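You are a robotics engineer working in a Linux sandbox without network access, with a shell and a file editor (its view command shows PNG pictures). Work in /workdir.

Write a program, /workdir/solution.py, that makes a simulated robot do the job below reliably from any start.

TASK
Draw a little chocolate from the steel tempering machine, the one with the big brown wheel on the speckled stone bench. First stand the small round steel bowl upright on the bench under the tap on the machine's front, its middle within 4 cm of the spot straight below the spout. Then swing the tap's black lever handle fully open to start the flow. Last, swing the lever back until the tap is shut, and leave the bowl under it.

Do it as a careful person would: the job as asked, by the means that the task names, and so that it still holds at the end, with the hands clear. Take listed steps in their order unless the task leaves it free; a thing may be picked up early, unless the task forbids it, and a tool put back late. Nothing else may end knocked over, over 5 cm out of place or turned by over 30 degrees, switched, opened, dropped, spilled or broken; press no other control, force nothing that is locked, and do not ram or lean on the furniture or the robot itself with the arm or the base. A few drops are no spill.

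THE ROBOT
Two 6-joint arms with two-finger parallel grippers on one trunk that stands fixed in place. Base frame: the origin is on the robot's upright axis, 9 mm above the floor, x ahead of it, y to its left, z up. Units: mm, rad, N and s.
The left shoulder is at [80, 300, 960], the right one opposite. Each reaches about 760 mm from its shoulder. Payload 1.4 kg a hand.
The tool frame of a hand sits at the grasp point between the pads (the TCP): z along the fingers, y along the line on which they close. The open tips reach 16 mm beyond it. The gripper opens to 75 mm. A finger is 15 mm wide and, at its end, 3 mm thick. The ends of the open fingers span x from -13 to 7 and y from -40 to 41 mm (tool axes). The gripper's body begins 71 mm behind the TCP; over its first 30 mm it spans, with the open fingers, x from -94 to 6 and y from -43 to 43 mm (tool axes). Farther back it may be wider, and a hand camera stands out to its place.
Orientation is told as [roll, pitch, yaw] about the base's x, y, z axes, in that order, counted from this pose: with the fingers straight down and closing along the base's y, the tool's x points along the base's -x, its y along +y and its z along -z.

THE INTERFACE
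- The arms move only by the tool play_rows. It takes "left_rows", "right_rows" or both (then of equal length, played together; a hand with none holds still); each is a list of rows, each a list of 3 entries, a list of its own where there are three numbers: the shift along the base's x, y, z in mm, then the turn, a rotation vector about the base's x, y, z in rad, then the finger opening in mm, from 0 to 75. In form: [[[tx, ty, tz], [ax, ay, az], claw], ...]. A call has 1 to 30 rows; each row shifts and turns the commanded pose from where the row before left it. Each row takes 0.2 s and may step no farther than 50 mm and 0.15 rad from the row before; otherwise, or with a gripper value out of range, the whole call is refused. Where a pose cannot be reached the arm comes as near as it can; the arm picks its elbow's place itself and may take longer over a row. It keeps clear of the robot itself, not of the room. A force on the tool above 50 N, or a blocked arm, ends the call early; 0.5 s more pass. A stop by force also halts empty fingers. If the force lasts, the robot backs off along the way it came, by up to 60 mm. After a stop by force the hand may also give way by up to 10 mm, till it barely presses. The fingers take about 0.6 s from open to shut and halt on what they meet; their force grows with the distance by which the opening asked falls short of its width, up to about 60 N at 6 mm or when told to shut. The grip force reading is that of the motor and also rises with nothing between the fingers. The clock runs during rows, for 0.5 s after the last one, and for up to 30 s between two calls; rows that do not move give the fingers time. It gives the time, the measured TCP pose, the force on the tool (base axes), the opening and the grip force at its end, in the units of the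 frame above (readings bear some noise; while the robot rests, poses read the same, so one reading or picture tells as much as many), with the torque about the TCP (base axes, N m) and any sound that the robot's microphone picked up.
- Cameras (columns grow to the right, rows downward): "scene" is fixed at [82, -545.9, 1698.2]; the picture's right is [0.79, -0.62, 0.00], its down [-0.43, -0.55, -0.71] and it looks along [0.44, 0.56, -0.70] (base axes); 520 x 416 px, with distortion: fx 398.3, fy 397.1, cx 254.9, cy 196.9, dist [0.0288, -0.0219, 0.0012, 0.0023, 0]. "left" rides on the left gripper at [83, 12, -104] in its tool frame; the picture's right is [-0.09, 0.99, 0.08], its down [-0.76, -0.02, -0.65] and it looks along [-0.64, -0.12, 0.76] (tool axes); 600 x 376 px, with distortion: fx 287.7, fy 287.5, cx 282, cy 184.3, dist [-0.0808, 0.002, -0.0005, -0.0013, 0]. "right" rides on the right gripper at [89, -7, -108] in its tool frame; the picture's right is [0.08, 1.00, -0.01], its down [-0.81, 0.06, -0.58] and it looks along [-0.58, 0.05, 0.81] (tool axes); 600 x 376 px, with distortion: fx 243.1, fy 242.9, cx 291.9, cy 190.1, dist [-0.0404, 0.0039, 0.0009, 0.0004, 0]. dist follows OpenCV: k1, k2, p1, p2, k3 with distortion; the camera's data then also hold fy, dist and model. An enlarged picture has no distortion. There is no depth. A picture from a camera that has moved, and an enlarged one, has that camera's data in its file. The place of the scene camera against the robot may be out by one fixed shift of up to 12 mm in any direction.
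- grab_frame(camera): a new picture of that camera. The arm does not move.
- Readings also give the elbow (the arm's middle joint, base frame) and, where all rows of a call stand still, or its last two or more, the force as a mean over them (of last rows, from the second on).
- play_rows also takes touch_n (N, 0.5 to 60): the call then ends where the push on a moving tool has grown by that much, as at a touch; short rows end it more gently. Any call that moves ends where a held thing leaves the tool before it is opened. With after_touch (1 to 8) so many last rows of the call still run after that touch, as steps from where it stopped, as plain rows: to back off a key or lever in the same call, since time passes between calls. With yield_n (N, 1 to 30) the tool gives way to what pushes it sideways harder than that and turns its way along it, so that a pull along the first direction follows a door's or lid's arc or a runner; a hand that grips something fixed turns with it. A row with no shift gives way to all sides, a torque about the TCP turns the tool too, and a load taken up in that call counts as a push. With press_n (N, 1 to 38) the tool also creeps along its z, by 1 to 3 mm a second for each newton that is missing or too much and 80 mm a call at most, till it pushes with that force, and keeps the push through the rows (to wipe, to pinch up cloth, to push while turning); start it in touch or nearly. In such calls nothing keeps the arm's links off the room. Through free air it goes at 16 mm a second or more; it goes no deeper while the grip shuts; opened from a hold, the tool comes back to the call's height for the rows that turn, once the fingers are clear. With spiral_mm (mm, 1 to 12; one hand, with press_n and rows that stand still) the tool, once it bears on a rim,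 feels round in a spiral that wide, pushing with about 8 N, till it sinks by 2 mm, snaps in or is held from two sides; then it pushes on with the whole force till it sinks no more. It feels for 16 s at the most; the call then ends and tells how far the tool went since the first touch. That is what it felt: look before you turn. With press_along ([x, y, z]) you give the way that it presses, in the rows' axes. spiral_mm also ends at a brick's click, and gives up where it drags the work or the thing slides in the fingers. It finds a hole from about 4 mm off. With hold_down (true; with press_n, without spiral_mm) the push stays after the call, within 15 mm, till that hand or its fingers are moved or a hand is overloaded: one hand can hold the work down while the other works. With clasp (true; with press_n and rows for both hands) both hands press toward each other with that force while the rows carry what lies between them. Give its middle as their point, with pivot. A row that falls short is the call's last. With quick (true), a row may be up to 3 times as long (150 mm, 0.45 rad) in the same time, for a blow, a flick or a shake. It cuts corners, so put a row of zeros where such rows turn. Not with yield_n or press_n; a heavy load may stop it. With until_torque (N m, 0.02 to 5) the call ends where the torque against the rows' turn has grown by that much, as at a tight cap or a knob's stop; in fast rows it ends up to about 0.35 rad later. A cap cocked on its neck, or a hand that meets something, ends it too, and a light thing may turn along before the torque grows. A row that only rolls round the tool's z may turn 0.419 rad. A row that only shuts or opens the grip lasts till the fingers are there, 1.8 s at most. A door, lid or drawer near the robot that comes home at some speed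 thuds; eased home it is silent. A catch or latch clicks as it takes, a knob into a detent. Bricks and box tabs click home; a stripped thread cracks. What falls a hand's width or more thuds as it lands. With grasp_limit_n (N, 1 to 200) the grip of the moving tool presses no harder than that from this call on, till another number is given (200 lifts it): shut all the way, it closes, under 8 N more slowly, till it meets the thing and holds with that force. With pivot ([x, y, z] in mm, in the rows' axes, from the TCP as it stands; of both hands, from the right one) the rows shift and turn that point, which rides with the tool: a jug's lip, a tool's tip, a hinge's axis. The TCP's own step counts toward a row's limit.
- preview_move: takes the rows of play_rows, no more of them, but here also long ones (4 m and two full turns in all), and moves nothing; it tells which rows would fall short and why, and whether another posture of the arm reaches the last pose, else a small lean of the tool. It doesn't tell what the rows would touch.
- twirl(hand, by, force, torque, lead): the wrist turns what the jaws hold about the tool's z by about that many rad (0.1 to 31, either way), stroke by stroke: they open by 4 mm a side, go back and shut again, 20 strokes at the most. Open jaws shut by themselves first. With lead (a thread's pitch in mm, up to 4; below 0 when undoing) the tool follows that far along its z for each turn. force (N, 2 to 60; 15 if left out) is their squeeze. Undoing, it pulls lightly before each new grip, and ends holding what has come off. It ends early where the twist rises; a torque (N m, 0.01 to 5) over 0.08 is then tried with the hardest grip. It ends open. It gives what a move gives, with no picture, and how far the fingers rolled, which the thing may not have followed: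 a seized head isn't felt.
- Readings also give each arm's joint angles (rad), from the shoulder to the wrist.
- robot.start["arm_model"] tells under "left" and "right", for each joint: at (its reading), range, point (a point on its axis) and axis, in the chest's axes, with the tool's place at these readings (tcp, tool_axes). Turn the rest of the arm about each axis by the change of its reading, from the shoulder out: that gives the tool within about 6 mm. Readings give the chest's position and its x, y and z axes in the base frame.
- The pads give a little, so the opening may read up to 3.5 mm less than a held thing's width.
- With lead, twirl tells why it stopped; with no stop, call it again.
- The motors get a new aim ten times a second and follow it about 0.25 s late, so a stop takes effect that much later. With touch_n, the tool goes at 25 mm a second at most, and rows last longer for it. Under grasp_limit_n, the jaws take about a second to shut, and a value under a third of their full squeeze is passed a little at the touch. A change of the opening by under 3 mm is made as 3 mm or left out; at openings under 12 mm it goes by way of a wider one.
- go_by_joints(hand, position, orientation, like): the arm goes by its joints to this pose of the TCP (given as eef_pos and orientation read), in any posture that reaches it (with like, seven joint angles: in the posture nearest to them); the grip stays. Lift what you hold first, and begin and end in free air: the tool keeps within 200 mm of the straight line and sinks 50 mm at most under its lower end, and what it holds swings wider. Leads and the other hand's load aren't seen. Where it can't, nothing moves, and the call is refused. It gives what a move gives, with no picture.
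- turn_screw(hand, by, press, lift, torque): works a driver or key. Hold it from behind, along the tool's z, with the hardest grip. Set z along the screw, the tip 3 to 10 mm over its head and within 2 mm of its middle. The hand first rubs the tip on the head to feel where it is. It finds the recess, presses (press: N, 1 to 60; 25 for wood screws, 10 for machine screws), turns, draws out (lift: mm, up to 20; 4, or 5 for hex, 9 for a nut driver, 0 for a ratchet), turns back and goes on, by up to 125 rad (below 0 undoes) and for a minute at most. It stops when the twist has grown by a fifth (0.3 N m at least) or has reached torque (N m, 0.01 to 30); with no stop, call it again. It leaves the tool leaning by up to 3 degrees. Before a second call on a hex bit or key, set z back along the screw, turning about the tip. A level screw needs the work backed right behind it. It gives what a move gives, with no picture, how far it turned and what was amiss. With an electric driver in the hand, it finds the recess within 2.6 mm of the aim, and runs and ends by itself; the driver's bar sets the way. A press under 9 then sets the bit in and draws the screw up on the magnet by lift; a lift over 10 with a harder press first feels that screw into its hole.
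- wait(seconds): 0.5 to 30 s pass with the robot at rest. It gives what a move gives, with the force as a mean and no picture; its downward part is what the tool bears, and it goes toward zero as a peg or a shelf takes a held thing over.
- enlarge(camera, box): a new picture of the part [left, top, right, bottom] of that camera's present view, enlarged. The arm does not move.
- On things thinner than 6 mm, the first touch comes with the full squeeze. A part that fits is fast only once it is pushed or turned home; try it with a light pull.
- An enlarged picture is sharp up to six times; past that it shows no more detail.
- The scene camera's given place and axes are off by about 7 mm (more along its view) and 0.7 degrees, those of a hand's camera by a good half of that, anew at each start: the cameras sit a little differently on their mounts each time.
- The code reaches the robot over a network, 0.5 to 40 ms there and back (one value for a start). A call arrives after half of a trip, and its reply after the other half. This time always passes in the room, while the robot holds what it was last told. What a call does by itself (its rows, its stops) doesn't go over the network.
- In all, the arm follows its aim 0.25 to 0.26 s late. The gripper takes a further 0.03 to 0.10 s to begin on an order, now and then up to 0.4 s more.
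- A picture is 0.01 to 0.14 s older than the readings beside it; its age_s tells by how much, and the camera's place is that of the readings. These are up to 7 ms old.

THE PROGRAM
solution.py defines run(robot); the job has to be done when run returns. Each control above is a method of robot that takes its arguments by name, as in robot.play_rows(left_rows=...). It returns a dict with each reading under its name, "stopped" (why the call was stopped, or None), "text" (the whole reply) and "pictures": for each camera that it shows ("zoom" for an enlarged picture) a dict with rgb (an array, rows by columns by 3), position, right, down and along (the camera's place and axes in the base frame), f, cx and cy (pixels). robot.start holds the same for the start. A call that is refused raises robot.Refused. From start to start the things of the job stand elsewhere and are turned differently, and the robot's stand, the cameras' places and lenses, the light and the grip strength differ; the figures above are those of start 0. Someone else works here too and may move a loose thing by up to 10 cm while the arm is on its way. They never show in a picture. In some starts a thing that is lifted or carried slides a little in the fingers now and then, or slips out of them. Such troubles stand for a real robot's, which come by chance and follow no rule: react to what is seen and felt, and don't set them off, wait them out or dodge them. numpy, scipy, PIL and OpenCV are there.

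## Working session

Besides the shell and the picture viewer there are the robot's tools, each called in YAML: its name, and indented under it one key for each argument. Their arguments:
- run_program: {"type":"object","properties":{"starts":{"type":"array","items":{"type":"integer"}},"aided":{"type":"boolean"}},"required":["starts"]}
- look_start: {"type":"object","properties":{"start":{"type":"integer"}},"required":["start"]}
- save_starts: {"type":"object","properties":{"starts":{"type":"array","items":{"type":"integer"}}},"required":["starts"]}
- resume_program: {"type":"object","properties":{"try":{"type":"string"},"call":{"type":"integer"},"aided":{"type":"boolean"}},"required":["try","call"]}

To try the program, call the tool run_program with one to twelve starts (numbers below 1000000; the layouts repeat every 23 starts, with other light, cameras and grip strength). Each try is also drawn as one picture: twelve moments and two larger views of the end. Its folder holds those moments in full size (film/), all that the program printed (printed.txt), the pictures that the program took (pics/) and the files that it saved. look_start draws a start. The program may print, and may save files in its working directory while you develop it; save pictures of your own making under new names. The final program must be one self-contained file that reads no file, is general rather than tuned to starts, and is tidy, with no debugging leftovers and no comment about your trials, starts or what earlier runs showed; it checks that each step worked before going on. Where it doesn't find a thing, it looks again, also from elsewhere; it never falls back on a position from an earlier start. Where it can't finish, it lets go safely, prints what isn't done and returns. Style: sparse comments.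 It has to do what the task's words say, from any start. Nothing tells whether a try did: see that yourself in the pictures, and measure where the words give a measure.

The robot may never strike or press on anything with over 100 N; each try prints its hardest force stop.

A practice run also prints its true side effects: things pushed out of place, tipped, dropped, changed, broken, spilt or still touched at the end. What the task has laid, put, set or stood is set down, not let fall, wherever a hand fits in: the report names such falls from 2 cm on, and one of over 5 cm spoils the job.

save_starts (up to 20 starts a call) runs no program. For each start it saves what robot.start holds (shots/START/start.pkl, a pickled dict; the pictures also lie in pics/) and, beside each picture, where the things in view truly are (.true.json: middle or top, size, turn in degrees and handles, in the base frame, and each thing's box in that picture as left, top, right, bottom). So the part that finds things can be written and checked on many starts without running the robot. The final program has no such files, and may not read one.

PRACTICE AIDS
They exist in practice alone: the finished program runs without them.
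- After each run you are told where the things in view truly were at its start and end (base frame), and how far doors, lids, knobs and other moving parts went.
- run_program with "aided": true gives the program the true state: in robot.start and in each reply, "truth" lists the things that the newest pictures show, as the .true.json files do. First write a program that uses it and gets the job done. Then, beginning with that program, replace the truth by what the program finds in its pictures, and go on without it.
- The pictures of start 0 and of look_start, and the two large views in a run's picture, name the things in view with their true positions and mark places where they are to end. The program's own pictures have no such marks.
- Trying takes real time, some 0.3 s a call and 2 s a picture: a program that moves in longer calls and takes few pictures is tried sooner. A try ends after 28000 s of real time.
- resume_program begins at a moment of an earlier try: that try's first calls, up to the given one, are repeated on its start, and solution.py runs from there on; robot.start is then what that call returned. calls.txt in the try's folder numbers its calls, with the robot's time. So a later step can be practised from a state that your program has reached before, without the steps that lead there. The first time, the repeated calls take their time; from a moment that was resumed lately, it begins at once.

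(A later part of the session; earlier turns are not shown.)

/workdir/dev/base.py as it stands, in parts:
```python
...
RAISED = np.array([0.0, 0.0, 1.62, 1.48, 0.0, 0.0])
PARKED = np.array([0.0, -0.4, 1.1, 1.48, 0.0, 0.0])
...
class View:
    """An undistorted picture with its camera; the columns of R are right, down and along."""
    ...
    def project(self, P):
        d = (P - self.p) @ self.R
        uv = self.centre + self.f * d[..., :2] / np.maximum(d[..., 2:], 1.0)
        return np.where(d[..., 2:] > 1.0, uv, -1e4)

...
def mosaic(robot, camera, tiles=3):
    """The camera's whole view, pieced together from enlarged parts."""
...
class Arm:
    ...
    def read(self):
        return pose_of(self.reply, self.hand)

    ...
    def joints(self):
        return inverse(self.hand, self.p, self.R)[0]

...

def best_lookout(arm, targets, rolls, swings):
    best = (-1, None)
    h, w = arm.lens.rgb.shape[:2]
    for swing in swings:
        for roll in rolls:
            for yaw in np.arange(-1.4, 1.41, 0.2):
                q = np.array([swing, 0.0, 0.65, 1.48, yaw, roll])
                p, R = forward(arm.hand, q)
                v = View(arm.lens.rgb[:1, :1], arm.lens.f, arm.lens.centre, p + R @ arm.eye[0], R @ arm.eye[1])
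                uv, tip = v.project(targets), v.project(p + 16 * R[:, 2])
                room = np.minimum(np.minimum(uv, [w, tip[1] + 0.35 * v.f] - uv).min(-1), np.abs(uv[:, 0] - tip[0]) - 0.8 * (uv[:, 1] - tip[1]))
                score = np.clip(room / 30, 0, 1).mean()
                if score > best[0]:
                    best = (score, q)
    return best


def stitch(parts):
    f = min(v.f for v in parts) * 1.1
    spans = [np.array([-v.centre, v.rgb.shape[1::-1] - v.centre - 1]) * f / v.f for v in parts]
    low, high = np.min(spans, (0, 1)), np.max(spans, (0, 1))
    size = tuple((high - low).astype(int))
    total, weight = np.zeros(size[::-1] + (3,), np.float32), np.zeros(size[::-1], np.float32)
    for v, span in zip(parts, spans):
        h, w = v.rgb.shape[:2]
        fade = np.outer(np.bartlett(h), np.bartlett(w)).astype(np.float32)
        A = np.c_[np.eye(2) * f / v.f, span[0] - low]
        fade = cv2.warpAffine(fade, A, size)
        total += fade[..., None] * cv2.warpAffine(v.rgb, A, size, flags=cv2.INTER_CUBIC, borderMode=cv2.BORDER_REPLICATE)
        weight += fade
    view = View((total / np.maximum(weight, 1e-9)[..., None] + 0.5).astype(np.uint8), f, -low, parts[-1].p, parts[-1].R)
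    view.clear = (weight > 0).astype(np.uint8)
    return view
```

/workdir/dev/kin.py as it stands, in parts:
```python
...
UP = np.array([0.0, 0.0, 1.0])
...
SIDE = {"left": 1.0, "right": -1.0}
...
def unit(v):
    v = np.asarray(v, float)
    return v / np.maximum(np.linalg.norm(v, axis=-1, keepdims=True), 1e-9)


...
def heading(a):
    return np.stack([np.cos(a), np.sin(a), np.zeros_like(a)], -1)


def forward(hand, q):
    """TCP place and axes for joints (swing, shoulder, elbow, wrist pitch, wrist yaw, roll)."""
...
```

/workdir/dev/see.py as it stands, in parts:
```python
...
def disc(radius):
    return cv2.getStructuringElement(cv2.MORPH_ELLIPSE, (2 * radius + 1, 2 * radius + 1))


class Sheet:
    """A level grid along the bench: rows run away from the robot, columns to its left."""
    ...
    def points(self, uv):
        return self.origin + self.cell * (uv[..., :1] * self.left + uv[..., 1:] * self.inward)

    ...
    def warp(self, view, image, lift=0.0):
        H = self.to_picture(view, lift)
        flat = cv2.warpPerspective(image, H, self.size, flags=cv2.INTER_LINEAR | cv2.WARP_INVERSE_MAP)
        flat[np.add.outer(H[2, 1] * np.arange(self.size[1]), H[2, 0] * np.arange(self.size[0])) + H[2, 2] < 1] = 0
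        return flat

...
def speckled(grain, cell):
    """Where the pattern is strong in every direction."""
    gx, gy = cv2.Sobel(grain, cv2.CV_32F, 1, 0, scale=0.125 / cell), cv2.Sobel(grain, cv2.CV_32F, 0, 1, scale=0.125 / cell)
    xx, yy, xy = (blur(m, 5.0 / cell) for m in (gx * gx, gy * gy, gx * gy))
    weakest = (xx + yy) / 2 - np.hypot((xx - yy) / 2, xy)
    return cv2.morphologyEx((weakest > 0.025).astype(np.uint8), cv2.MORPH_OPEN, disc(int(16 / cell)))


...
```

```bash
cd /workdir; python3 - <<'E'
import re
s=open('dev/base.py').read()
i=s.index('def best_lookout'); j=s.index('def stitch')
s=s[:i]+'''def lookouts(arm, yaw, count, spread=1.0):
    """High postures from which the hand's camera takes in the bench and the tap between them."""
    inward, left = heading(np.float64(yaw)), heading(np.float64(yaw + np.pi / 2))
    targets = [a * inward + b * spread * left + c * UP for a in (470, 570, 670, 770) for b in np.linspace(-330, 510, 13) for c in (850, 980)]
    targets += [680 * inward + b * spread * left + c * UP for b in np.linspace(-200, 150, 8) for c in (1030, 1120, 1210, 1300)]
    targets = np.array(targets)
    h, w = arm.lens.rgb.shape[:2]
    options = []
    for swing in np.arange(-1.2, 1.21, 0.2):
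        for roll in (-1.95, -1.55, 1.55, 1.95):
            for bend in np.arange(-1.2, 1.21, 0.2):
                q = np.array([swing, -0.12, 0.7, 1.48, bend, roll])
                p, R = forward(arm.hand, q)
                view = View(arm.lens.rgb[:1, :1], arm.lens.f, arm.lens.centre, p + R @ arm.eye[0], R @ arm.eye[1])
                ends = np.array([p, view.p])
                if (ends @ left).max() > 450 or (ends @ inward).max() > 480 or (ends[:, 1] * SIDE[arm.hand]).min() < 20 or ends[:, 0].min() < 30:
                    continue
                uv, tip = view.project(targets), view.project(p + 16 * R[:, 2])
                room = np.minimum(uv, [w, min(h, tip[1] + 0.35 * view.f)] - uv).min(-1)
                room = np.minimum(room, np.abs(uv[:, 0] - tip[0]) - 0.8 * (uv[:, 1] - tip[1]))
                options.append((q, view.p, np.clip(room / 30, 0, 1), 1 / np.linalg.norm(targets - view.p, axis=1)))
    chosen = []
    for _ in range(count):
        def gain(option):
            _, eye, seen, sharp = option
            new = np.prod([1 - s * np.interp(np.linalg.norm(eye - e), [0, 300], [0.95, 0.5]) for _, e, s, _ in chosen], 0)
            return np.sum(seen * sharp * new)
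        chosen.append(max(options, key=gain))
    return sorted((c[0] for c in chosen), key=lambda q: q[5])


'''+s[j:]
open('dev/base.py','w').write(s)
E
cat >> dev/see.py <<'E'


def rough_yaw(scene):
    """The way from the robot to the nearest edge of the speckled bench."""
    sheet = Sheet(0.0, 910.0, (-200, 1100), (-950, 950), 1.5)
    grain, strength = sheet.grain(scene)
    mask = speckled(grain, sheet.cell) & (strength > 0.035)
    mask = cv2.morphologyEx(mask, cv2.MORPH_OPEN, disc(20))
    count, labels, stats, _ = cv2.connectedComponentsWithStats(mask)
    if count < 2:
        return None
    ys, xs = np.nonzero(labels[::4, ::4] == 1 + stats[1:, 4].argmax())
    P = sheet.points(4.0 * np.stack([xs, ys], 1))
    yaws = np.radians(np.arange(-70.0, 71.0))
    return yaws[np.percentile(P @ heading(yaws).T, 2, axis=0).argmax()]
E
cat > solution.py <<'E'
import sys; sys.path.insert(0,'/workdir/dev')
from see import *
import pickle,time
np.set_printoptions(precision=2,suppress=True,linewidth=200)
def run(robot):
    t0=time.time()
    arms={h:Arm(robot,h) for h in SIDE}
    for a in arms.values():
        q=a.joints(); r=RAISED.copy(); r[[0,5]]=q[[0,5]]; r2=PARKED.copy(); r2[[0,5]]=q[[0,5]]
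        a.swing(r,r2,PARKED,opening=0)
    out={'truth':list(robot.start.get('truth',[])),'views':[],'eyes':{h:a.eye for h,a in arms.items()},'start':robot.start}
    def snap(c):
        v=stitch(mosaic(robot,c)); v.c=c; v.pose=arms[c].read() if c in arms else None; out['views'].append(v.__dict__)
        for t in robot.grab_frame(camera=c).get('truth',[]):
            if t not in out['truth']: out['truth'].append(t)
        return v
    yaw=rough_yaw(snap('scene')); out['yaw']=yaw; print('yaw',np.degrees(yaw))
    for h,a in arms.items():
        for q in lookouts(a,yaw,3):
            a.swing(q); snap(h)
        a.swing(PARKED)
    pickle.dump(out,open('survey.pkl','wb'))
E
cat > tmp/v5.py <<'E'
import sys; sys.path[:0]=['/workdir/dev','/workdir/tmp']
from see import *; import pickle,time,glob,types
np.set_printoptions(precision=2,suppress=True,linewidth=200)
for f in sorted(glob.glob('runs/00[79]*/survey.pkl')):
    d=pickle.load(open(f,'rb'))
    tr={t['name']:t for t in d['truth']}
    n=np.cross(UP,unit(tr['chocolate tempering machine tap']['axis']))
    y=rough_yaw(stitch(d['views'][0][1]))
    print(f,np.degrees([np.arctan2(n[1],n[0]),y]))
    for h in SIDE: print('   ',[q[[0,4,5]] for q in lookouts(Arm(types.SimpleNamespace(start=d['start']),h),y,3)])
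E
python3 tmp/v5.py
```

```text
runs/007_start0/survey.pkl [-2.86 -4.  ]
    [array([-1.2 ,  0.2 , -1.55]), array([ 0.2 , -0.6 ,  1.55]), array([-0.8 ,  0.6 ,  1.95])]
    [array([-0.4 ,  0.8 , -1.95]), array([ 1.  , -0.6 , -1.95]), array([0.4 , 0.2 , 1.55])]
runs/007_start16/survey.pkl [-39.29 -25.  ]
    [array([-1.2 ,  0.2 , -1.55]), array([-0.2 , -0.4 ,  1.55]), array([-1.2 ,  0.6 ,  1.95])]
    [array([-0.4 ,  0.4 , -1.55]), array([ 0.2 , -0.2 ,  1.55]), array([ 1.2 , -0.6 ,  1.55])]
runs/007_start17/survey.pkl [49.46 47.  ]
    [array([-0.4 ,  0.8 , -1.95]), array([-0.4 ,  0.8 ,  1.55]), array([0.8 , 0.8 , 1.55])]
    [array([ 1.2 , -0.2 , -1.95]), array([-0.4 ,  1.2 , -1.55]), array([1.  , 0.2 , 1.55])]
runs/007_start4/survey.pkl [-3.43 -4.  ]
    [array([-1.2 ,  0.2 , -1.55]), array([ 0.2 , -0.6 ,  1.55]), array([-0.8 ,  0.6 ,  1.95])]
    [array([ 0.8 , -0.6 , -1.95]), array([-0.2 ,  0.4 , -1.55]), array([ 0.6 , -0.  ,  1.55])]
runs/009_start21/survey.pkl [-1.72 -3.  ]
    [array([-1.2 ,  0.4 , -1.55]), array([ 0.2 , -0.6 ,  1.55]), array([-1.  ,  0.6 ,  1.95])]
    [array([-0.4 ,  0.8 , -1.95]), array([0.2 , 0.4 , 1.55]), array([ 1.  , -0.  ,  1.55])]
runs/009_start44/survey.pkl [-1.72  2.  ]
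    [array([-1.  ,  0.2 , -1.55]), array([-0.8 ,  0.6 , -1.55]), array([-0.8 ,  0.6 ,  1.95])]
    [array([-0.  ,  0.4 , -1.55]), array([-1.2 ,  1.2 , -1.55]), array([0.4 , 0.2 , 1.55])]
```

```bash
cd /workdir; python3 - <<'E'
s=open('dev/see.py').read()
i=s.index("    ys, xs = np.nonzero(labels[::4")
s=s[:i]+'''    top = (labels == 1 + stats[1:, 4].argmax()).astype(np.uint8)
    ys, xs = np.nonzero(top > cv2.erode(top, disc(1)))
    real = cv2.erode(sheet.warp(scene, scene.clear), disc(12))[ys, xs] > 0
    yaws = np.radians(np.arange(-70.0, 71.0))
    depth = sheet.points(np.stack([xs, ys], 1)) @ heading(yaws).T
    nearest = depth.min(0)
    straight = (depth[real] < nearest + 12).sum(0)
    return yaws[np.argmax(straight + 2 * np.minimum(nearest, 300) + 0.2 * nearest)]
'''
open('dev/see.py','w').write(s)
E
python3 tmp/v5.py | grep runs
```

```text
runs/007_start0/survey.pkl [-2.86 -3.  ]
runs/007_start16/survey.pkl [-39.29 -39.  ]
runs/007_start17/survey.pkl [49.46 51.  ]
runs/007_start4/survey.pkl [-3.43 -3.  ]
runs/009_start21/survey.pkl [-1.72 -2.  ]
runs/009_start44/survey.pkl [-1.72 -2.  ]
```

run_program:
  starts: [23,1,3,27,5,8,9,10,11,12,13,14]
  aided: true

```text
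start 23: the program ran to its end; ended at 52 s after 81 calls; force stops 0; side effects: none; picture: runs/010_start23/film.png
truly, at the start (base frame, mm): ganache bowl middle [603.0, 186.0, 955.0], turned 77.0 degrees; spot under the chocolate tap top [679.0, -103.0, 924.0], turned -93.0 degrees; chocolate tempering machine tap middle [689.0, -104.0, 1166.0], turned to 0.0 degrees (shut 0.0, open 50.0); extract bottle middle [536.0, -261.0, 978.0], turned 116.0 degrees; filled chocolate mould middle [611.0, -367.0, 934.0], turned 68.0 degrees; tumbler middle [749.0, 299.0, 971.0], turned -176.0 degrees; chocolate bench first drawer middle [686.0, 76.0, 794.0], slid to 0.0 (shut 0.0, open 365.0); chocolate bench second drawer middle [658.0, -437.0, 794.0], slid to 0.0 (shut 0.0, open 365.0); chocolate tempering machine heat dial middle [754.0, 152.0, 1017.0], turned to 60.0 degrees (shut 0.0, open 120.0); chocolate tempering machine wheel switch middle [750.0, 64.0, 1017.0], turned to 0.0 degrees (shut 0.0, open 90.0)
truly, at the end (base frame, mm): ganache bowl middle [603.0, 186.0, 955.0], turned 77.0 degrees; spot under the chocolate tap top [679.0, -103.0, 924.0], turned -93.0 degrees; chocolate tempering machine tap middle [689.0, -104.0, 1166.0], turned to 0.0 degrees (shut 0.0, open 50.0); extract bottle middle [536.0, -261.0, 978.0], turned 116.0 degrees; ice cream churn stop button middle [162.0, 697.0, 1330.0], slid to -0.0 (shut 0.0, open 4.0)
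truly, parts that move: chocolate tempering machine tap turns from 0 (shut) to 50 (open) degrees: 0 at the start, 0 to 0 on the way, 0 at the end; chocolate bench first drawer slides from 0 (shut) to 365 (open) mm: 0 at the start, 0 to 0 on the way, 0 at the end; chocolate bench second drawer slides from 0 (shut) to 365 (open) mm: 0 at the start, 0 to 0 on the way, 0 at the end; chocolate tempering machine heat dial turns from 0 (shut) to 120 (open) degrees: 60 at the start, 60 to 60 on the way, 60 at the end; chocolate tempering machine wheel switch turns from 0 (shut) to 90 (open) degrees: 0 at the start, 0 to 0 on the way, 0 at the end; ice cream churn stop button slides from 0 (shut) to 4 (open) mm: -0 at the start, -0 to -0 on the way, -0 at the end
yaw -3.0000000000000004

start 1: the program ran to its end; ended at 53 s after 81 calls; force stops 0; side effects: none; picture: runs/010_start1/film.png
truly, at the start (base frame, mm): ganache bowl middle [582.0, 159.0, 1013.0], turned 88.0 degrees; chocolate tempering machine tap middle [677.0, 87.0, 1237.0], turned to 0.0 degrees (shut 0.0, open 50.0); filled chocolate mould middle [658.0, -362.0, 991.0], turned 73.0 degrees; jam jar middle [558.0, -99.0, 1029.0], turned 68.0 degrees; chocolate bench second drawer middle [704.0, -243.0, 843.0], slid to 0.0 (shut 0.0, open 362.0); chocolate bench first drawer middle [643.0, 262.0, 843.0], slid to 0.0 (shut 0.0, open 362.0); jam jar middle [747.0, -116.0, 1029.0], turned 127.0 degrees; vibrating table speed dial middle [746.0, -494.0, 1033.0], turned to 0.0 degrees (shut 0.0, open 120.0); chocolate tempering machine heat dial middle [697.0, 348.0, 1079.0], turned to 60.0 degrees (shut 0.0, open 120.0); chocolate tempering machine wheel switch middle [707.0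, 262.0, 1079.0], turned to -0.0 degrees (shut 0.0, open 90.0)
truly, at the end (base frame, mm): ganache bowl middle [582.0, 159.0, 1013.0], turned 88.0 degrees; spot under the chocolate tap top [667.0, 86.0, 980.0], turned -83.0 degrees; chocolate tempering machine tap middle [677.0, 87.0, 1237.0], turned to 0.0 degrees (shut 0.0, open 50.0); jam jar middle [558.0, -99.0, 1029.0], turned 68.0 degrees
truly, parts that move: chocolate tempering machine tap turns from 0 (shut) to 50 (open) degrees: 0 at the start, 0 to 0 on the way, 0 at the end; chocolate bench second drawer slides from 0 (shut) to 362 (open) mm: 0 at the start, 0 to 0 on the way, 0 at the end; chocolate bench first drawer slides from 0 (shut) to 362 (open) mm: 0 at the start, 0 to 0 on the way, 0 at the end; vibrating table speed dial turns from 0 (shut) to 120 (open) degrees: 0 at the start, 0 to 0 on the way, 0 at the end; chocolate tempering machine heat dial turns from 0 (shut) to 120 (open) degrees: 60 at the start, 60 to 60 on the way, 60 at the end; chocolate tempering machine wheel switch turns from 0 (shut) to 90 (open) degrees: -0 at the start, -0 to -0 on the way, -0 at the end
yaw 7.0

start 3: the program ran to its end; ended at 48 s after 80 calls; force stops 0; side effects: none; picture: runs/010_start3/film.png
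truly, at the start (base frame, mm): ganache bowl middle [184.0, 625.0, 967.0], turned 150.0 degrees; spot under the chocolate tap top [376.0, 581.0, 936.0], turned -40.0 degrees; chocolate tempering machine tap middle [382.0, 588.0, 1178.0], turned to 0.0 degrees (shut 0.0, open 50.0); filled chocolate mould middle [602.0, 339.0, 946.0], turned 150.0 degrees; chocolate bench second drawer middle [614.0, 379.0, 806.0], slid to 0.0 (shut 0.0, open 341.0); couverture block middle [642.0, 533.0, 950.0], turned 173.0 degrees; vibrating table speed dial middle [805.0, 234.0, 985.0], turned to 0.0 degrees (shut 0.0, open 120.0)
truly, at the end (base frame, mm): ganache bowl middle [184.0, 625.0, 967.0], turned 150.0 degrees; spot under the chocolate tap top [376.0, 581.0, 936.0], turned -40.0 degrees; chocolate tempering machine tap middle [382.0, 588.0, 1178.0], turned to 0.0 degrees (shut 0.0, open 50.0)
truly, parts that move: chocolate tempering machine tap turns from 0 (shut) to 50 (open) degrees: 0 at the start, 0 to 0 on the way, 0 at the end; chocolate bench second drawer slides from 0 (shut) to 341 (open) mm: 0 at the start, 0 to 0 on the way, 0 at the end; vibrating table speed dial turns from 0 (shut) to 120 (open) degrees: 0 at the start, 0 to 0 on the way, 0 at the end
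yaw 50.0

start 27: the program ran to its end; ended at 52 s after 81 calls; force stops 0; side effects: none; picture: runs/010_start27/film.png
truly, at the start (base frame, mm): ganache bowl middle [559.0, 253.0, 1040.0], turned 67.0 degrees; spot under the chocolate tap top [627.0, -51.0, 1006.0], turned -93.0 degrees; chocolate tempering machine tap middle [637.0, -52.0, 1268.0], turned to 0.0 degrees (shut 0.0, open 50.0); filled chocolate mould middle [555.0, -333.0, 1017.0], turned 73.0 degrees; chocolate bench second drawer middle [604.0, -396.0, 866.0], slid to 0.0 (shut 0.0, open 377.0); chocolate bench first drawer middle [635.0, 133.0, 866.0], slid to 0.0 (shut 0.0, open 377.0); extract bottle middle [607.0, 99.0, 1066.0], turned -63.0 degrees
truly, at the end (base frame, mm): ganache bowl middle [559.0, 253.0, 1040.0], turned 67.0 degrees; spot under the chocolate tap top [627.0, -51.0, 1006.0], turned -93.0 degrees; chocolate tempering machine tap middle [637.0, -52.0, 1268.0], turned to 0.0 degrees (shut 0.0, open 50.0); filled chocolate mould middle [555.0, -333.0, 1017.0], turned 73.0 degrees; extract bottle middle [607.0, 99.0, 1066.0], turned -63.0 degrees
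truly, parts that move: chocolate tempering machine tap turns from 0 (shut) to 50 (open) degrees: 0 at the start, 0 to 0 on the way, 0 at the end; chocolate bench second drawer slides from 0 (shut) to 377 (open) mm: 0 at the start, 0 to 0 on the way, 0 at the end; chocolate bench first drawer slides from 0 (shut) to 377 (open) mm: 0 at the start, 0 to 0 on the way, 0 at the end; chocolate tempering machine heat dial turns from 0 (shut) to 120 (open) degrees: 60 at the start, 60 to 60 on the way, 60 at the end
yaw -3.0000000000000004

start 5: the program ran to its end; ended at 50 s after 80 calls; force stops 0; side effects: none; picture: runs/010_start5/film.png
truly, at the start (base frame, mm): ganache bowl middle [541.0, -286.0, 980.0], turned 53.0 degrees; spot under the chocolate tap top [537.0, -426.0, 948.0], turned -130.0 degrees; chocolate tempering machine tap middle [545.0, -432.0, 1196.0], turned to 0.0 degrees (shut 0.0, open 50.0); chocolate bench first drawer middle [648.0, -288.0, 816.0], slid to 0.0 (shut 0.0, open 362.0); hot bench fourth drawer middle [480.0, 674.0, 816.0], slid to 0.0 (shut 0.0, open 362.0); chocolate tempering machine wheel switch middle [692.0, -334.0, 1043.0], turned to 0.0 degrees (shut 0.0, open 90.0); ice cream churn door middle [482.0, 647.0, 1146.0], turned to 0.0 degrees (shut 0.0, open 110.0); chocolate bench second drawer middle [323.0, -679.0, 816.0], slid to 0.0 (shut 0.0, open 362.0)
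truly, at the end (base frame, mm): ganache bowl middle [541.0, -286.0, 980.0], turned 53.0 degrees; spot under the chocolate tap top [537.0, -426.0, 948.0], turned -130.0 degrees; chocolate tempering machine tap middle [545.0, -432.0, 1196.0], turned to 0.0 degrees (shut 0.0, open 50.0); ice cream churn door middle [482.0, 647.0, 1146.0], turned to 0.0 degrees (shut 0.0, open 110.0)
truly, parts that move: chocolate tempering machine tap turns from 0 (shut) to 50 (open) degrees: 0 at the start, 0 to 0 on the way, 0 at the end; chocolate bench first drawer slides from 0 (shut) to 362 (open) mm: 0 at the start, 0 to 0 on the way, 0 at the end; hot bench fourth drawer slides from 0 (shut) to 362 (open) mm: 0 at the start, 0 to 0 on the way, 0 at the end; chocolate tempering machine wheel switch turns from 0 (shut) to 90 (open) degrees: 0 at the start, 0 to 0 on the way, 0 at the end; ice cream churn door turns from 0 (shut) to 110 (open) degrees: 0 at the start, 0 to 0 on the way, 0 at the end; chocolate bench second drawer slides from 0 (shut) to 362 (open) mm: 0 at the start, 0 to 0 on the way, 0 at the end
yaw -40.0

start 8: the program ran to its end; ended at 55 s after 81 calls; force stops 0; side effects: none; picture: runs/010_start8/film.png
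truly, at the start (base frame, mm): ganache bowl middle [620.0, 228.0, 898.0], turned 103.0 degrees; spot under the chocolate tap top [694.0, -88.0, 869.0], turned -89.0 degrees; chocolate tempering machine tap middle [704.0, -88.0, 1093.0], turned to 0.0 degrees (shut 0.0, open 50.0); filled chocolate mould middle [656.0, -258.0, 878.0], turned 35.0 degrees; extract bottle middle [568.0, 71.0, 924.0], turned 35.0 degrees; chocolate bench second drawer middle [697.0, -387.0, 749.0], slid to 0.0 (shut 0.0, open 326.0); chocolate tempering machine heat dial middle [746.0, 144.0, 955.0], turned to 60.0 degrees (shut 0.0, open 120.0); chocolate bench first drawer middle [690.0, 71.0, 749.0], slid to 0.0 (shut 0.0, open 326.0); extract bottle middle [467.0, 717.0, 972.0], turned 9.0 degrees; chocolate tempering machine wheel switch middle [747.0, 65.0, 955.0], turned to 0.0 degrees (shut 0.0, open 90.0); vibrating table speed dial middle [711.0, -616.0, 915.0], turned to 0.0 degrees (shut 0.0, open 120.0)
truly, at the end (base frame, mm): ganache bowl middle [620.0, 228.0, 898.0], turned 103.0 degrees; spot under the chocolate tap top [694.0, -88.0, 869.0], turned -89.0 degrees; chocolate tempering machine tap middle [704.0, -88.0, 1093.0], turned to 0.0 degrees (shut 0.0, open 50.0); ice cream churn door middle [29.0, 614.0, 1048.0], turned to 0.0 degrees (shut 0.0, open 110.0)
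truly, parts that move: chocolate tempering machine tap turns from 0 (shut) to 50 (open) degrees: 0 at the start, 0 to 0 on the way, 0 at the end; chocolate bench second drawer slides from 0 (shut) to 326 (open) mm: 0 at the start, 0 to 0 on the way, 0 at the end; chocolate tempering machine heat dial turns from 0 (shut) to 120 (open) degrees: 60 at the start, 60 to 60 on the way, 60 at the end; chocolate bench first drawer slides from 0 (shut) to 326 (open) mm: 0 at the start, 0 to 0 on the way, 0 at the end; chocolate tempering machine wheel switch turns from 0 (shut) to 90 (open) degrees: 0 at the start, 0 to 0 on the way, 0 at the end; vibrating table speed dial turns from 0 (shut) to 120 (open) degrees: 0 at the start, 0 to 0 on the way, 0 at the end; ice cream churn stop button slides from 0 (shut) to 4 (open) mm: -0 at the start, -0 to -0 on the way, -0 at the end; ice cream churn start button slides from 0 (shut) to 4 (open) mm: -0 at the start, -0 to -0 on the way, -0 at the end
yaw 1.0

start 9: the program ran to its end; ended at 49 s after 80 calls; force stops 0; side effects: none; picture: runs/010_start9/film.png
truly, at the start (base frame, mm): ganache bowl middle [579.0, 95.0, 885.0], turned 98.0 degrees; spot under the chocolate tap top [661.0, -22.0, 857.0], turned -85.0 degrees; chocolate tempering machine tap middle [671.0, -21.0, 1079.0], turned to 0.0 degrees (shut 0.0, open 50.0); topping jar middle [597.0, 318.0, 933.0], turned 20.0 degrees; filled chocolate mould middle [644.0, -395.0, 866.0], turned 100.0 degrees; chocolate tempering machine heat dial middle [695.0, 220.0, 942.0], turned to 60.0 degrees (shut 0.0, open 120.0); chocolate bench first drawer middle [644.0, 141.0, 738.0], slid to 0.0 (shut 0.0, open 335.0); chocolate bench second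 drawer middle [688.0, -328.0, 738.0], slid to 0.0 (shut 0.0, open 335.0); chocolate tempering machine wheel switch middle [703.0, 140.0, 942.0], turned to 0.0 degrees (shut 0.0, open 90.0); vibrating table speed dial middle [721.0, -561.0, 902.0], turned to 0.0 degrees (shut 0.0, open 120.0); couverture block middle [828.0, -230.0, 870.0], turned 134.0 degrees
truly, at the end (base frame, mm): ganache bowl middle [579.0, 95.0, 885.0], turned 98.0 degrees; spot under the chocolate tap top [661.0, -22.0, 857.0], turned -85.0 degrees; chocolate tempering machine tap middle [671.0, -21.0, 1079.0], turned to 0.0 degrees (shut 0.0, open 50.0)
truly, parts that move: chocolate tempering machine tap turns from 0 (shut) to 50 (open) degrees: 0 at the start, 0 to 0 on the way, 0 at the end; chocolate tempering machine heat dial turns from 0 (shut) to 120 (open) degrees: 60 at the start, 60 to 60 on the way, 60 at the end; chocolate bench first drawer slides from 0 (shut) to 335 (open) mm: 0 at the start, 0 to 0 on the way, 0 at the end; chocolate bench second drawer slides from 0 (shut) to 335 (open) mm: 0 at the start, 0 to 0 on the way, 0 at the end; chocolate tempering machine wheel switch turns from 0 (shut) to 90 (open) degrees: 0 at the start, 0 to 0 on the way, 0 at the end; vibrating table speed dial turns from 0 (shut) to 120 (open) degrees: 0 at the start, 0 to 0 on the way, 0 at the end; ice cream churn stop button slides from 0 (shut) to 4 (open) mm: -0 at the start, -0 to -0 on the way, -0 at the end; ice cream churn start button slides from 0 (shut) to 4 (open) mm: -0 at the start, -0 to -0 on the way, -0 at the end
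yaw 6.000000000000001

start 10: the program ran to its end; ended at 54 s after 80 calls; force stops 0; side effects: none; picture: runs/010_start10/film.png
truly, at the start (base frame, mm): ganache bowl middle [565.0, 278.0, 930.0], turned 108.0 degrees; spot under the chocolate tap top [651.0, -48.0, 900.0], turned -89.0 degrees; chocolate tempering machine tap middle [661.0, -48.0, 1132.0], turned to 0.0 degrees (shut 0.0, open 50.0); filled chocolate mould middle [614.0, -226.0, 910.0], turned 56.0 degrees; chocolate bench second drawer middle [654.0, -354.0, 776.0], slid to 0.0 (shut 0.0, open 334.0); chocolate bench first drawer middle [646.0, 115.0, 776.0], slid to 0.0 (shut 0.0, open 334.0); chocolate tempering machine heat dial middle [704.0, 190.0, 989.0], turned to 60.0 degrees (shut 0.0, open 120.0); chocolate tempering machine wheel switch middle [705.0, 109.0, 989.0], turned to 0.0 degrees (shut 0.0, open 90.0); vibrating table speed dial middle [669.0, -588.0, 947.0], turned to 0.0 degrees (shut 0.0, open 120.0); nougat box middle [792.0, 334.0, 979.0], turned 116.0 degrees; couverture block middle [807.0, -244.0, 914.0], turned 119.0 degrees
truly, at the end (base frame, mm): ganache bowl middle [565.0, 278.0, 930.0], turned 108.0 degrees; spot under the chocolate tap top [651.0, -48.0, 900.0], turned -89.0 degrees; chocolate tempering machine tap middle [661.0, -48.0, 1132.0], turned to 0.0 degrees (shut 0.0, open 50.0)
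truly, parts that move: chocolate tempering machine tap turns from 0 (shut) to 50 (open) degrees: 0 at the start, 0 to 0 on the way, 0 at the end; chocolate bench second drawer slides from 0 (shut) to 334 (open) mm: 0 at the start, 0 to 0 on the way, 0 at the end; chocolate bench first drawer slides from 0 (shut) to 334 (open) mm: 0 at the start, 0 to 0 on the way, 0 at the end; chocolate tempering machine heat dial turns from 0 (shut) to 120 (open) degrees: 60 at the start, 60 to 60 on the way, 60 at the end; chocolate tempering machine wheel switch turns from 0 (shut) to 90 (open) degrees: 0 at the start, 0 to 0 on the way, 0 at the end; vibrating table speed dial turns from 0 (shut) to 120 (open) degrees: 0 at the start, 0 to 0 on the way, 0 at the end; ice cream churn stop button slides from 0 (shut) to 4 (open) mm: -0 at the start, -0 to -0 on the way, -0 at the end
yaw 0.0

start 11: the program ran to its end; ended at 50 s after 80 calls; force stops 0; side effects: none; picture: runs/010_start11/film.png
truly, at the start (base frame, mm): ganache bowl middle [579.0, 186.0, 930.0], turned 91.0 degrees; spot under the chocolate tap top [674.0, 36.0, 900.0], turned -86.0 degrees; chocolate tempering machine tap middle [685.0, 37.0, 1133.0], turned to 0.0 degrees (shut 0.0, open 50.0); extract bottle middle [508.0, 352.0, 957.0], turned 166.0 degrees; filled chocolate mould middle [657.0, -389.0, 910.0], turned 85.0 degrees; chocolate bench second drawer middle [693.0, -308.0, 776.0], slid to 0.0 (shut 0.0, open 376.0); tea caddy middle [735.0, -171.0, 975.0], turned 165.0 degrees; chocolate bench first drawer middle [660.0, 220.0, 776.0], slid to 0.0 (shut 0.0, open 376.0); chocolate tempering machine heat dial middle [721.0, 307.0, 990.0], turned to 60.0 degrees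 (shut 0.0, open 120.0); chocolate tempering machine wheel switch middle [727.0, 216.0, 990.0], turned to 0.0 degrees (shut 0.0, open 90.0)
truly, at the end (base frame, mm): ganache bowl middle [579.0, 186.0, 930.0], turned 91.0 degrees; spot under the chocolate tap top [674.0, 36.0, 900.0], turned -86.0 degrees; chocolate tempering machine tap middle [685.0, 37.0, 1133.0], turned to 0.0 degrees (shut 0.0, open 50.0); extract bottle middle [508.0, 352.0, 957.0], turned 166.0 degrees
truly, parts that move: chocolate tempering machine tap turns from 0 (shut) to 50 (open) degrees: 0 at the start, 0 to 0 on the way, 0 at the end; chocolate bench second drawer slides from 0 (shut) to 376 (open) mm: 0 at the start, 0 to 0 on the way, 0 at the end; chocolate bench first drawer slides from 0 (shut) to 376 (open) mm: 0 at the start, 0 to 0 on the way, 0 at the end; chocolate tempering machine heat dial turns from 0 (shut) to 120 (open) degrees: 60 at the start, 60 to 60 on the way, 60 at the end; chocolate tempering machine wheel switch turns from 0 (shut) to 90 (open) degrees: 0 at the start, 0 to 0 on the way, 0 at the end
yaw 3.0000000000000004

start 12: the program ran to its end; ended at 48 s after 81 calls; force stops 0; side effects: none; picture: runs/010_start12/film.png
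truly, at the start (base frame, mm): ganache bowl middle [592.0, -150.0, 988.0], turned 53.0 degrees; spot under the chocolate tap top [560.0, -339.0, 956.0], turned -128.0 degrees; chocolate tempering machine tap middle [568.0, -346.0, 1206.0], turned to 0.0 degrees (shut 0.0, open 50.0); filled chocolate mould middle [291.0, -596.0, 966.0], turned 75.0 degrees; drink bottle middle [499.0, -519.0, 1055.0], turned 123.0 degrees; chocolate bench second drawer middle [351.0, -599.0, 822.0], slid to 0.0 (shut 0.0, open 363.0); couverture block middle [504.0, -664.0, 970.0], turned 4.0 degrees; couverture block middle [552.0, -755.0, 970.0], turned 12.0 degrees
truly, at the end (base frame, mm): ganache bowl middle [592.0, -150.0, 988.0], turned 53.0 degrees; spot under the chocolate tap top [560.0, -339.0, 956.0], turned -128.0 degrees; chocolate tempering machine tap middle [568.0, -346.0, 1206.0], turned to 0.0 degrees (shut 0.0, open 50.0); drink bottle middle [499.0, -519.0, 1055.0], turned 123.0 degrees; filled chocolate mould middle [291.0, -596.0, 966.0], turned 75.0 degrees
truly, parts that move: chocolate tempering machine tap turns from 0 (shut) to 50 (open) degrees: 0 at the start, 0 to 0 on the way, 0 at the end; chocolate bench second drawer slides from 0 (shut) to 363 (open) mm: 0 at the start, 0 to 0 on the way, 0 at the end
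yaw -39.0

start 13: the program ran to its end; ended at 50 s after 80 calls; force stops 0; side effects: none; picture: runs/010_start13/film.png
truly, at the start (base frame, mm): ganache bowl middle [594.0, 47.0, 927.0], turned 83.0 degrees; spot under the chocolate tap top [687.0, -26.0, 897.0], turned -93.0 degrees; chocolate tempering machine tap middle [698.0, -26.0, 1131.0], turned to 0.0 degrees (shut 0.0, open 50.0); extract bottle middle [541.0, -176.0, 953.0], turned -146.0 degrees; filled chocolate mould middle [605.0, -502.0, 907.0], turned 55.0 degrees; chocolate bench second drawer middle [670.0, -366.0, 771.0], slid to 0.0 (shut 0.0, open 372.0); drink bottle middle [703.0, 206.0, 990.0], turned -155.0 degrees; jam jar middle [736.0, -272.0, 942.0], turned -33.0 degrees; chocolate bench first drawer middle [693.0, 157.0, 771.0], slid to 0.0 (shut 0.0, open 372.0); chocolate tempering machine heat dial middle [762.0, 235.0, 987.0], turned to 60.0 degrees (shut 0.0, open 120.0); chocolate tempering machine wheel switch middle [758.0, 146.0, 987.0], turned to -0.0 degrees (shut 0.0, open 90.0); vibrating table speed dial middle [671.0, -628.0, 945.0], turned to -0.0 degrees (shut 0.0, open 120.0); couverture block middle [840.0, -345.0, 910.0], turned 53.0 degrees
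truly, at the end (base frame, mm): ganache bowl middle [594.0, 47.0, 927.0], turned 83.0 degrees; spot under the chocolate tap top [687.0, -26.0, 897.0], turned -93.0 degrees; chocolate tempering machine tap middle [698.0, -26.0, 1131.0], turned to 0.0 degrees (shut 0.0, open 50.0); extract bottle middle [541.0, -176.0, 953.0], turned -146.0 degrees
truly, parts that move: chocolate tempering machine tap turns from 0 (shut) to 50 (open) degrees: 0 at the start, 0 to 0 on the way, 0 at the end; chocolate bench second drawer slides from 0 (shut) to 372 (open) mm: 0 at the start, 0 to 0 on the way, 0 at the end; chocolate bench first drawer slides from 0 (shut) to 372 (open) mm: 0 at the start, 0 to 0 on the way, 0 at the end; chocolate tempering machine heat dial turns from 0 (shut) to 120 (open) degrees: 60 at the start, 60 to 60 on the way, 60 at the end; chocolate tempering machine wheel switch turns from 0 (shut) to 90 (open) degrees: -0 at the start, -0 to -0 on the way, -0 at the end; vibrating table speed dial turns from 0 (shut) to 120 (open) degrees: -0 at the start, -0 to -0 on the way, -0 at the end
yaw -2.0

start 14: the program ran to its end; ended at 55 s after 81 calls; force stops 0; side effects: none; picture: runs/010_start14/film.png
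truly, at the start (base frame, mm): ganache bowl middle [610.0, 33.0, 842.0], turned 80.0 degrees; spot under the chocolate tap top [663.0, -102.0, 815.0], turned -95.0 degrees; chocolate tempering machine tap middle [673.0, -103.0, 1028.0], turned to 0.0 degrees (shut 0.0, open 50.0); extract bottle middle [539.0, -238.0, 862.0], turned -33.0 degrees; filled chocolate mould middle [582.0, -466.0, 824.0], turned 30.0 degrees; extract bottle middle [669.0, -300.0, 862.0], turned -17.0 degrees; chocolate bench second drawer middle [636.0, -411.0, 701.0], slid to 0.0 (shut 0.0, open 338.0); couverture block middle [761.0, -347.0, 827.0], turned 86.0 degrees; chocolate tempering machine heat dial middle [740.0, 133.0, 897.0], turned to 60.0 degrees (shut 0.0, open 120.0); chocolate bench first drawer middle [674.0, 63.0, 701.0], slid to 0.0 (shut 0.0, open 338.0); chocolate tempering machine wheel switch middle [733.0, 51.0, 897.0], turned to -0.0 degrees (shut 0.0, open 90.0); vibrating table speed dial middle [628.0, -649.0, 858.0], turned to -0.0 degrees (shut 0.0, open 120.0)
truly, at the end (base frame, mm): ganache bowl middle [610.0, 33.0, 842.0], turned 80.0 degrees; spot under the chocolate tap top [663.0, -102.0, 815.0], turned -95.0 degrees; chocolate tempering machine tap middle [673.0, -103.0, 1028.0], turned to 0.0 degrees (shut 0.0, open 50.0)
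truly, parts that move: chocolate tempering machine tap turns from 0 (shut) to 50 (open) degrees: 0 at the start, 0 to 0 on the way, 0 at the end; chocolate bench second drawer slides from 0 (shut) to 338 (open) mm: 0 at the start, 0 to 0 on the way, 0 at the end; chocolate tempering machine heat dial turns from 0 (shut) to 120 (open) degrees: 60 at the start, 60 to 60 on the way, 60 at the end; chocolate bench first drawer slides from 0 (shut) to 338 (open) mm: 0 at the start, 0 to 0 on the way, 0 at the end; chocolate tempering machine wheel switch turns from 0 (shut) to 90 (open) degrees: -0 at the start, -0 to -0 on the way, -0 at the end; vibrating table speed dial turns from 0 (shut) to 120 (open) degrees: -0 at the start, -0 to -0 on the way, -0 at the end; ice cream churn start button slides from 0 (shut) to 4 (open) mm: -0 at the start, -0 to -0 on the way, -0 at the end
yaw -4.0
```

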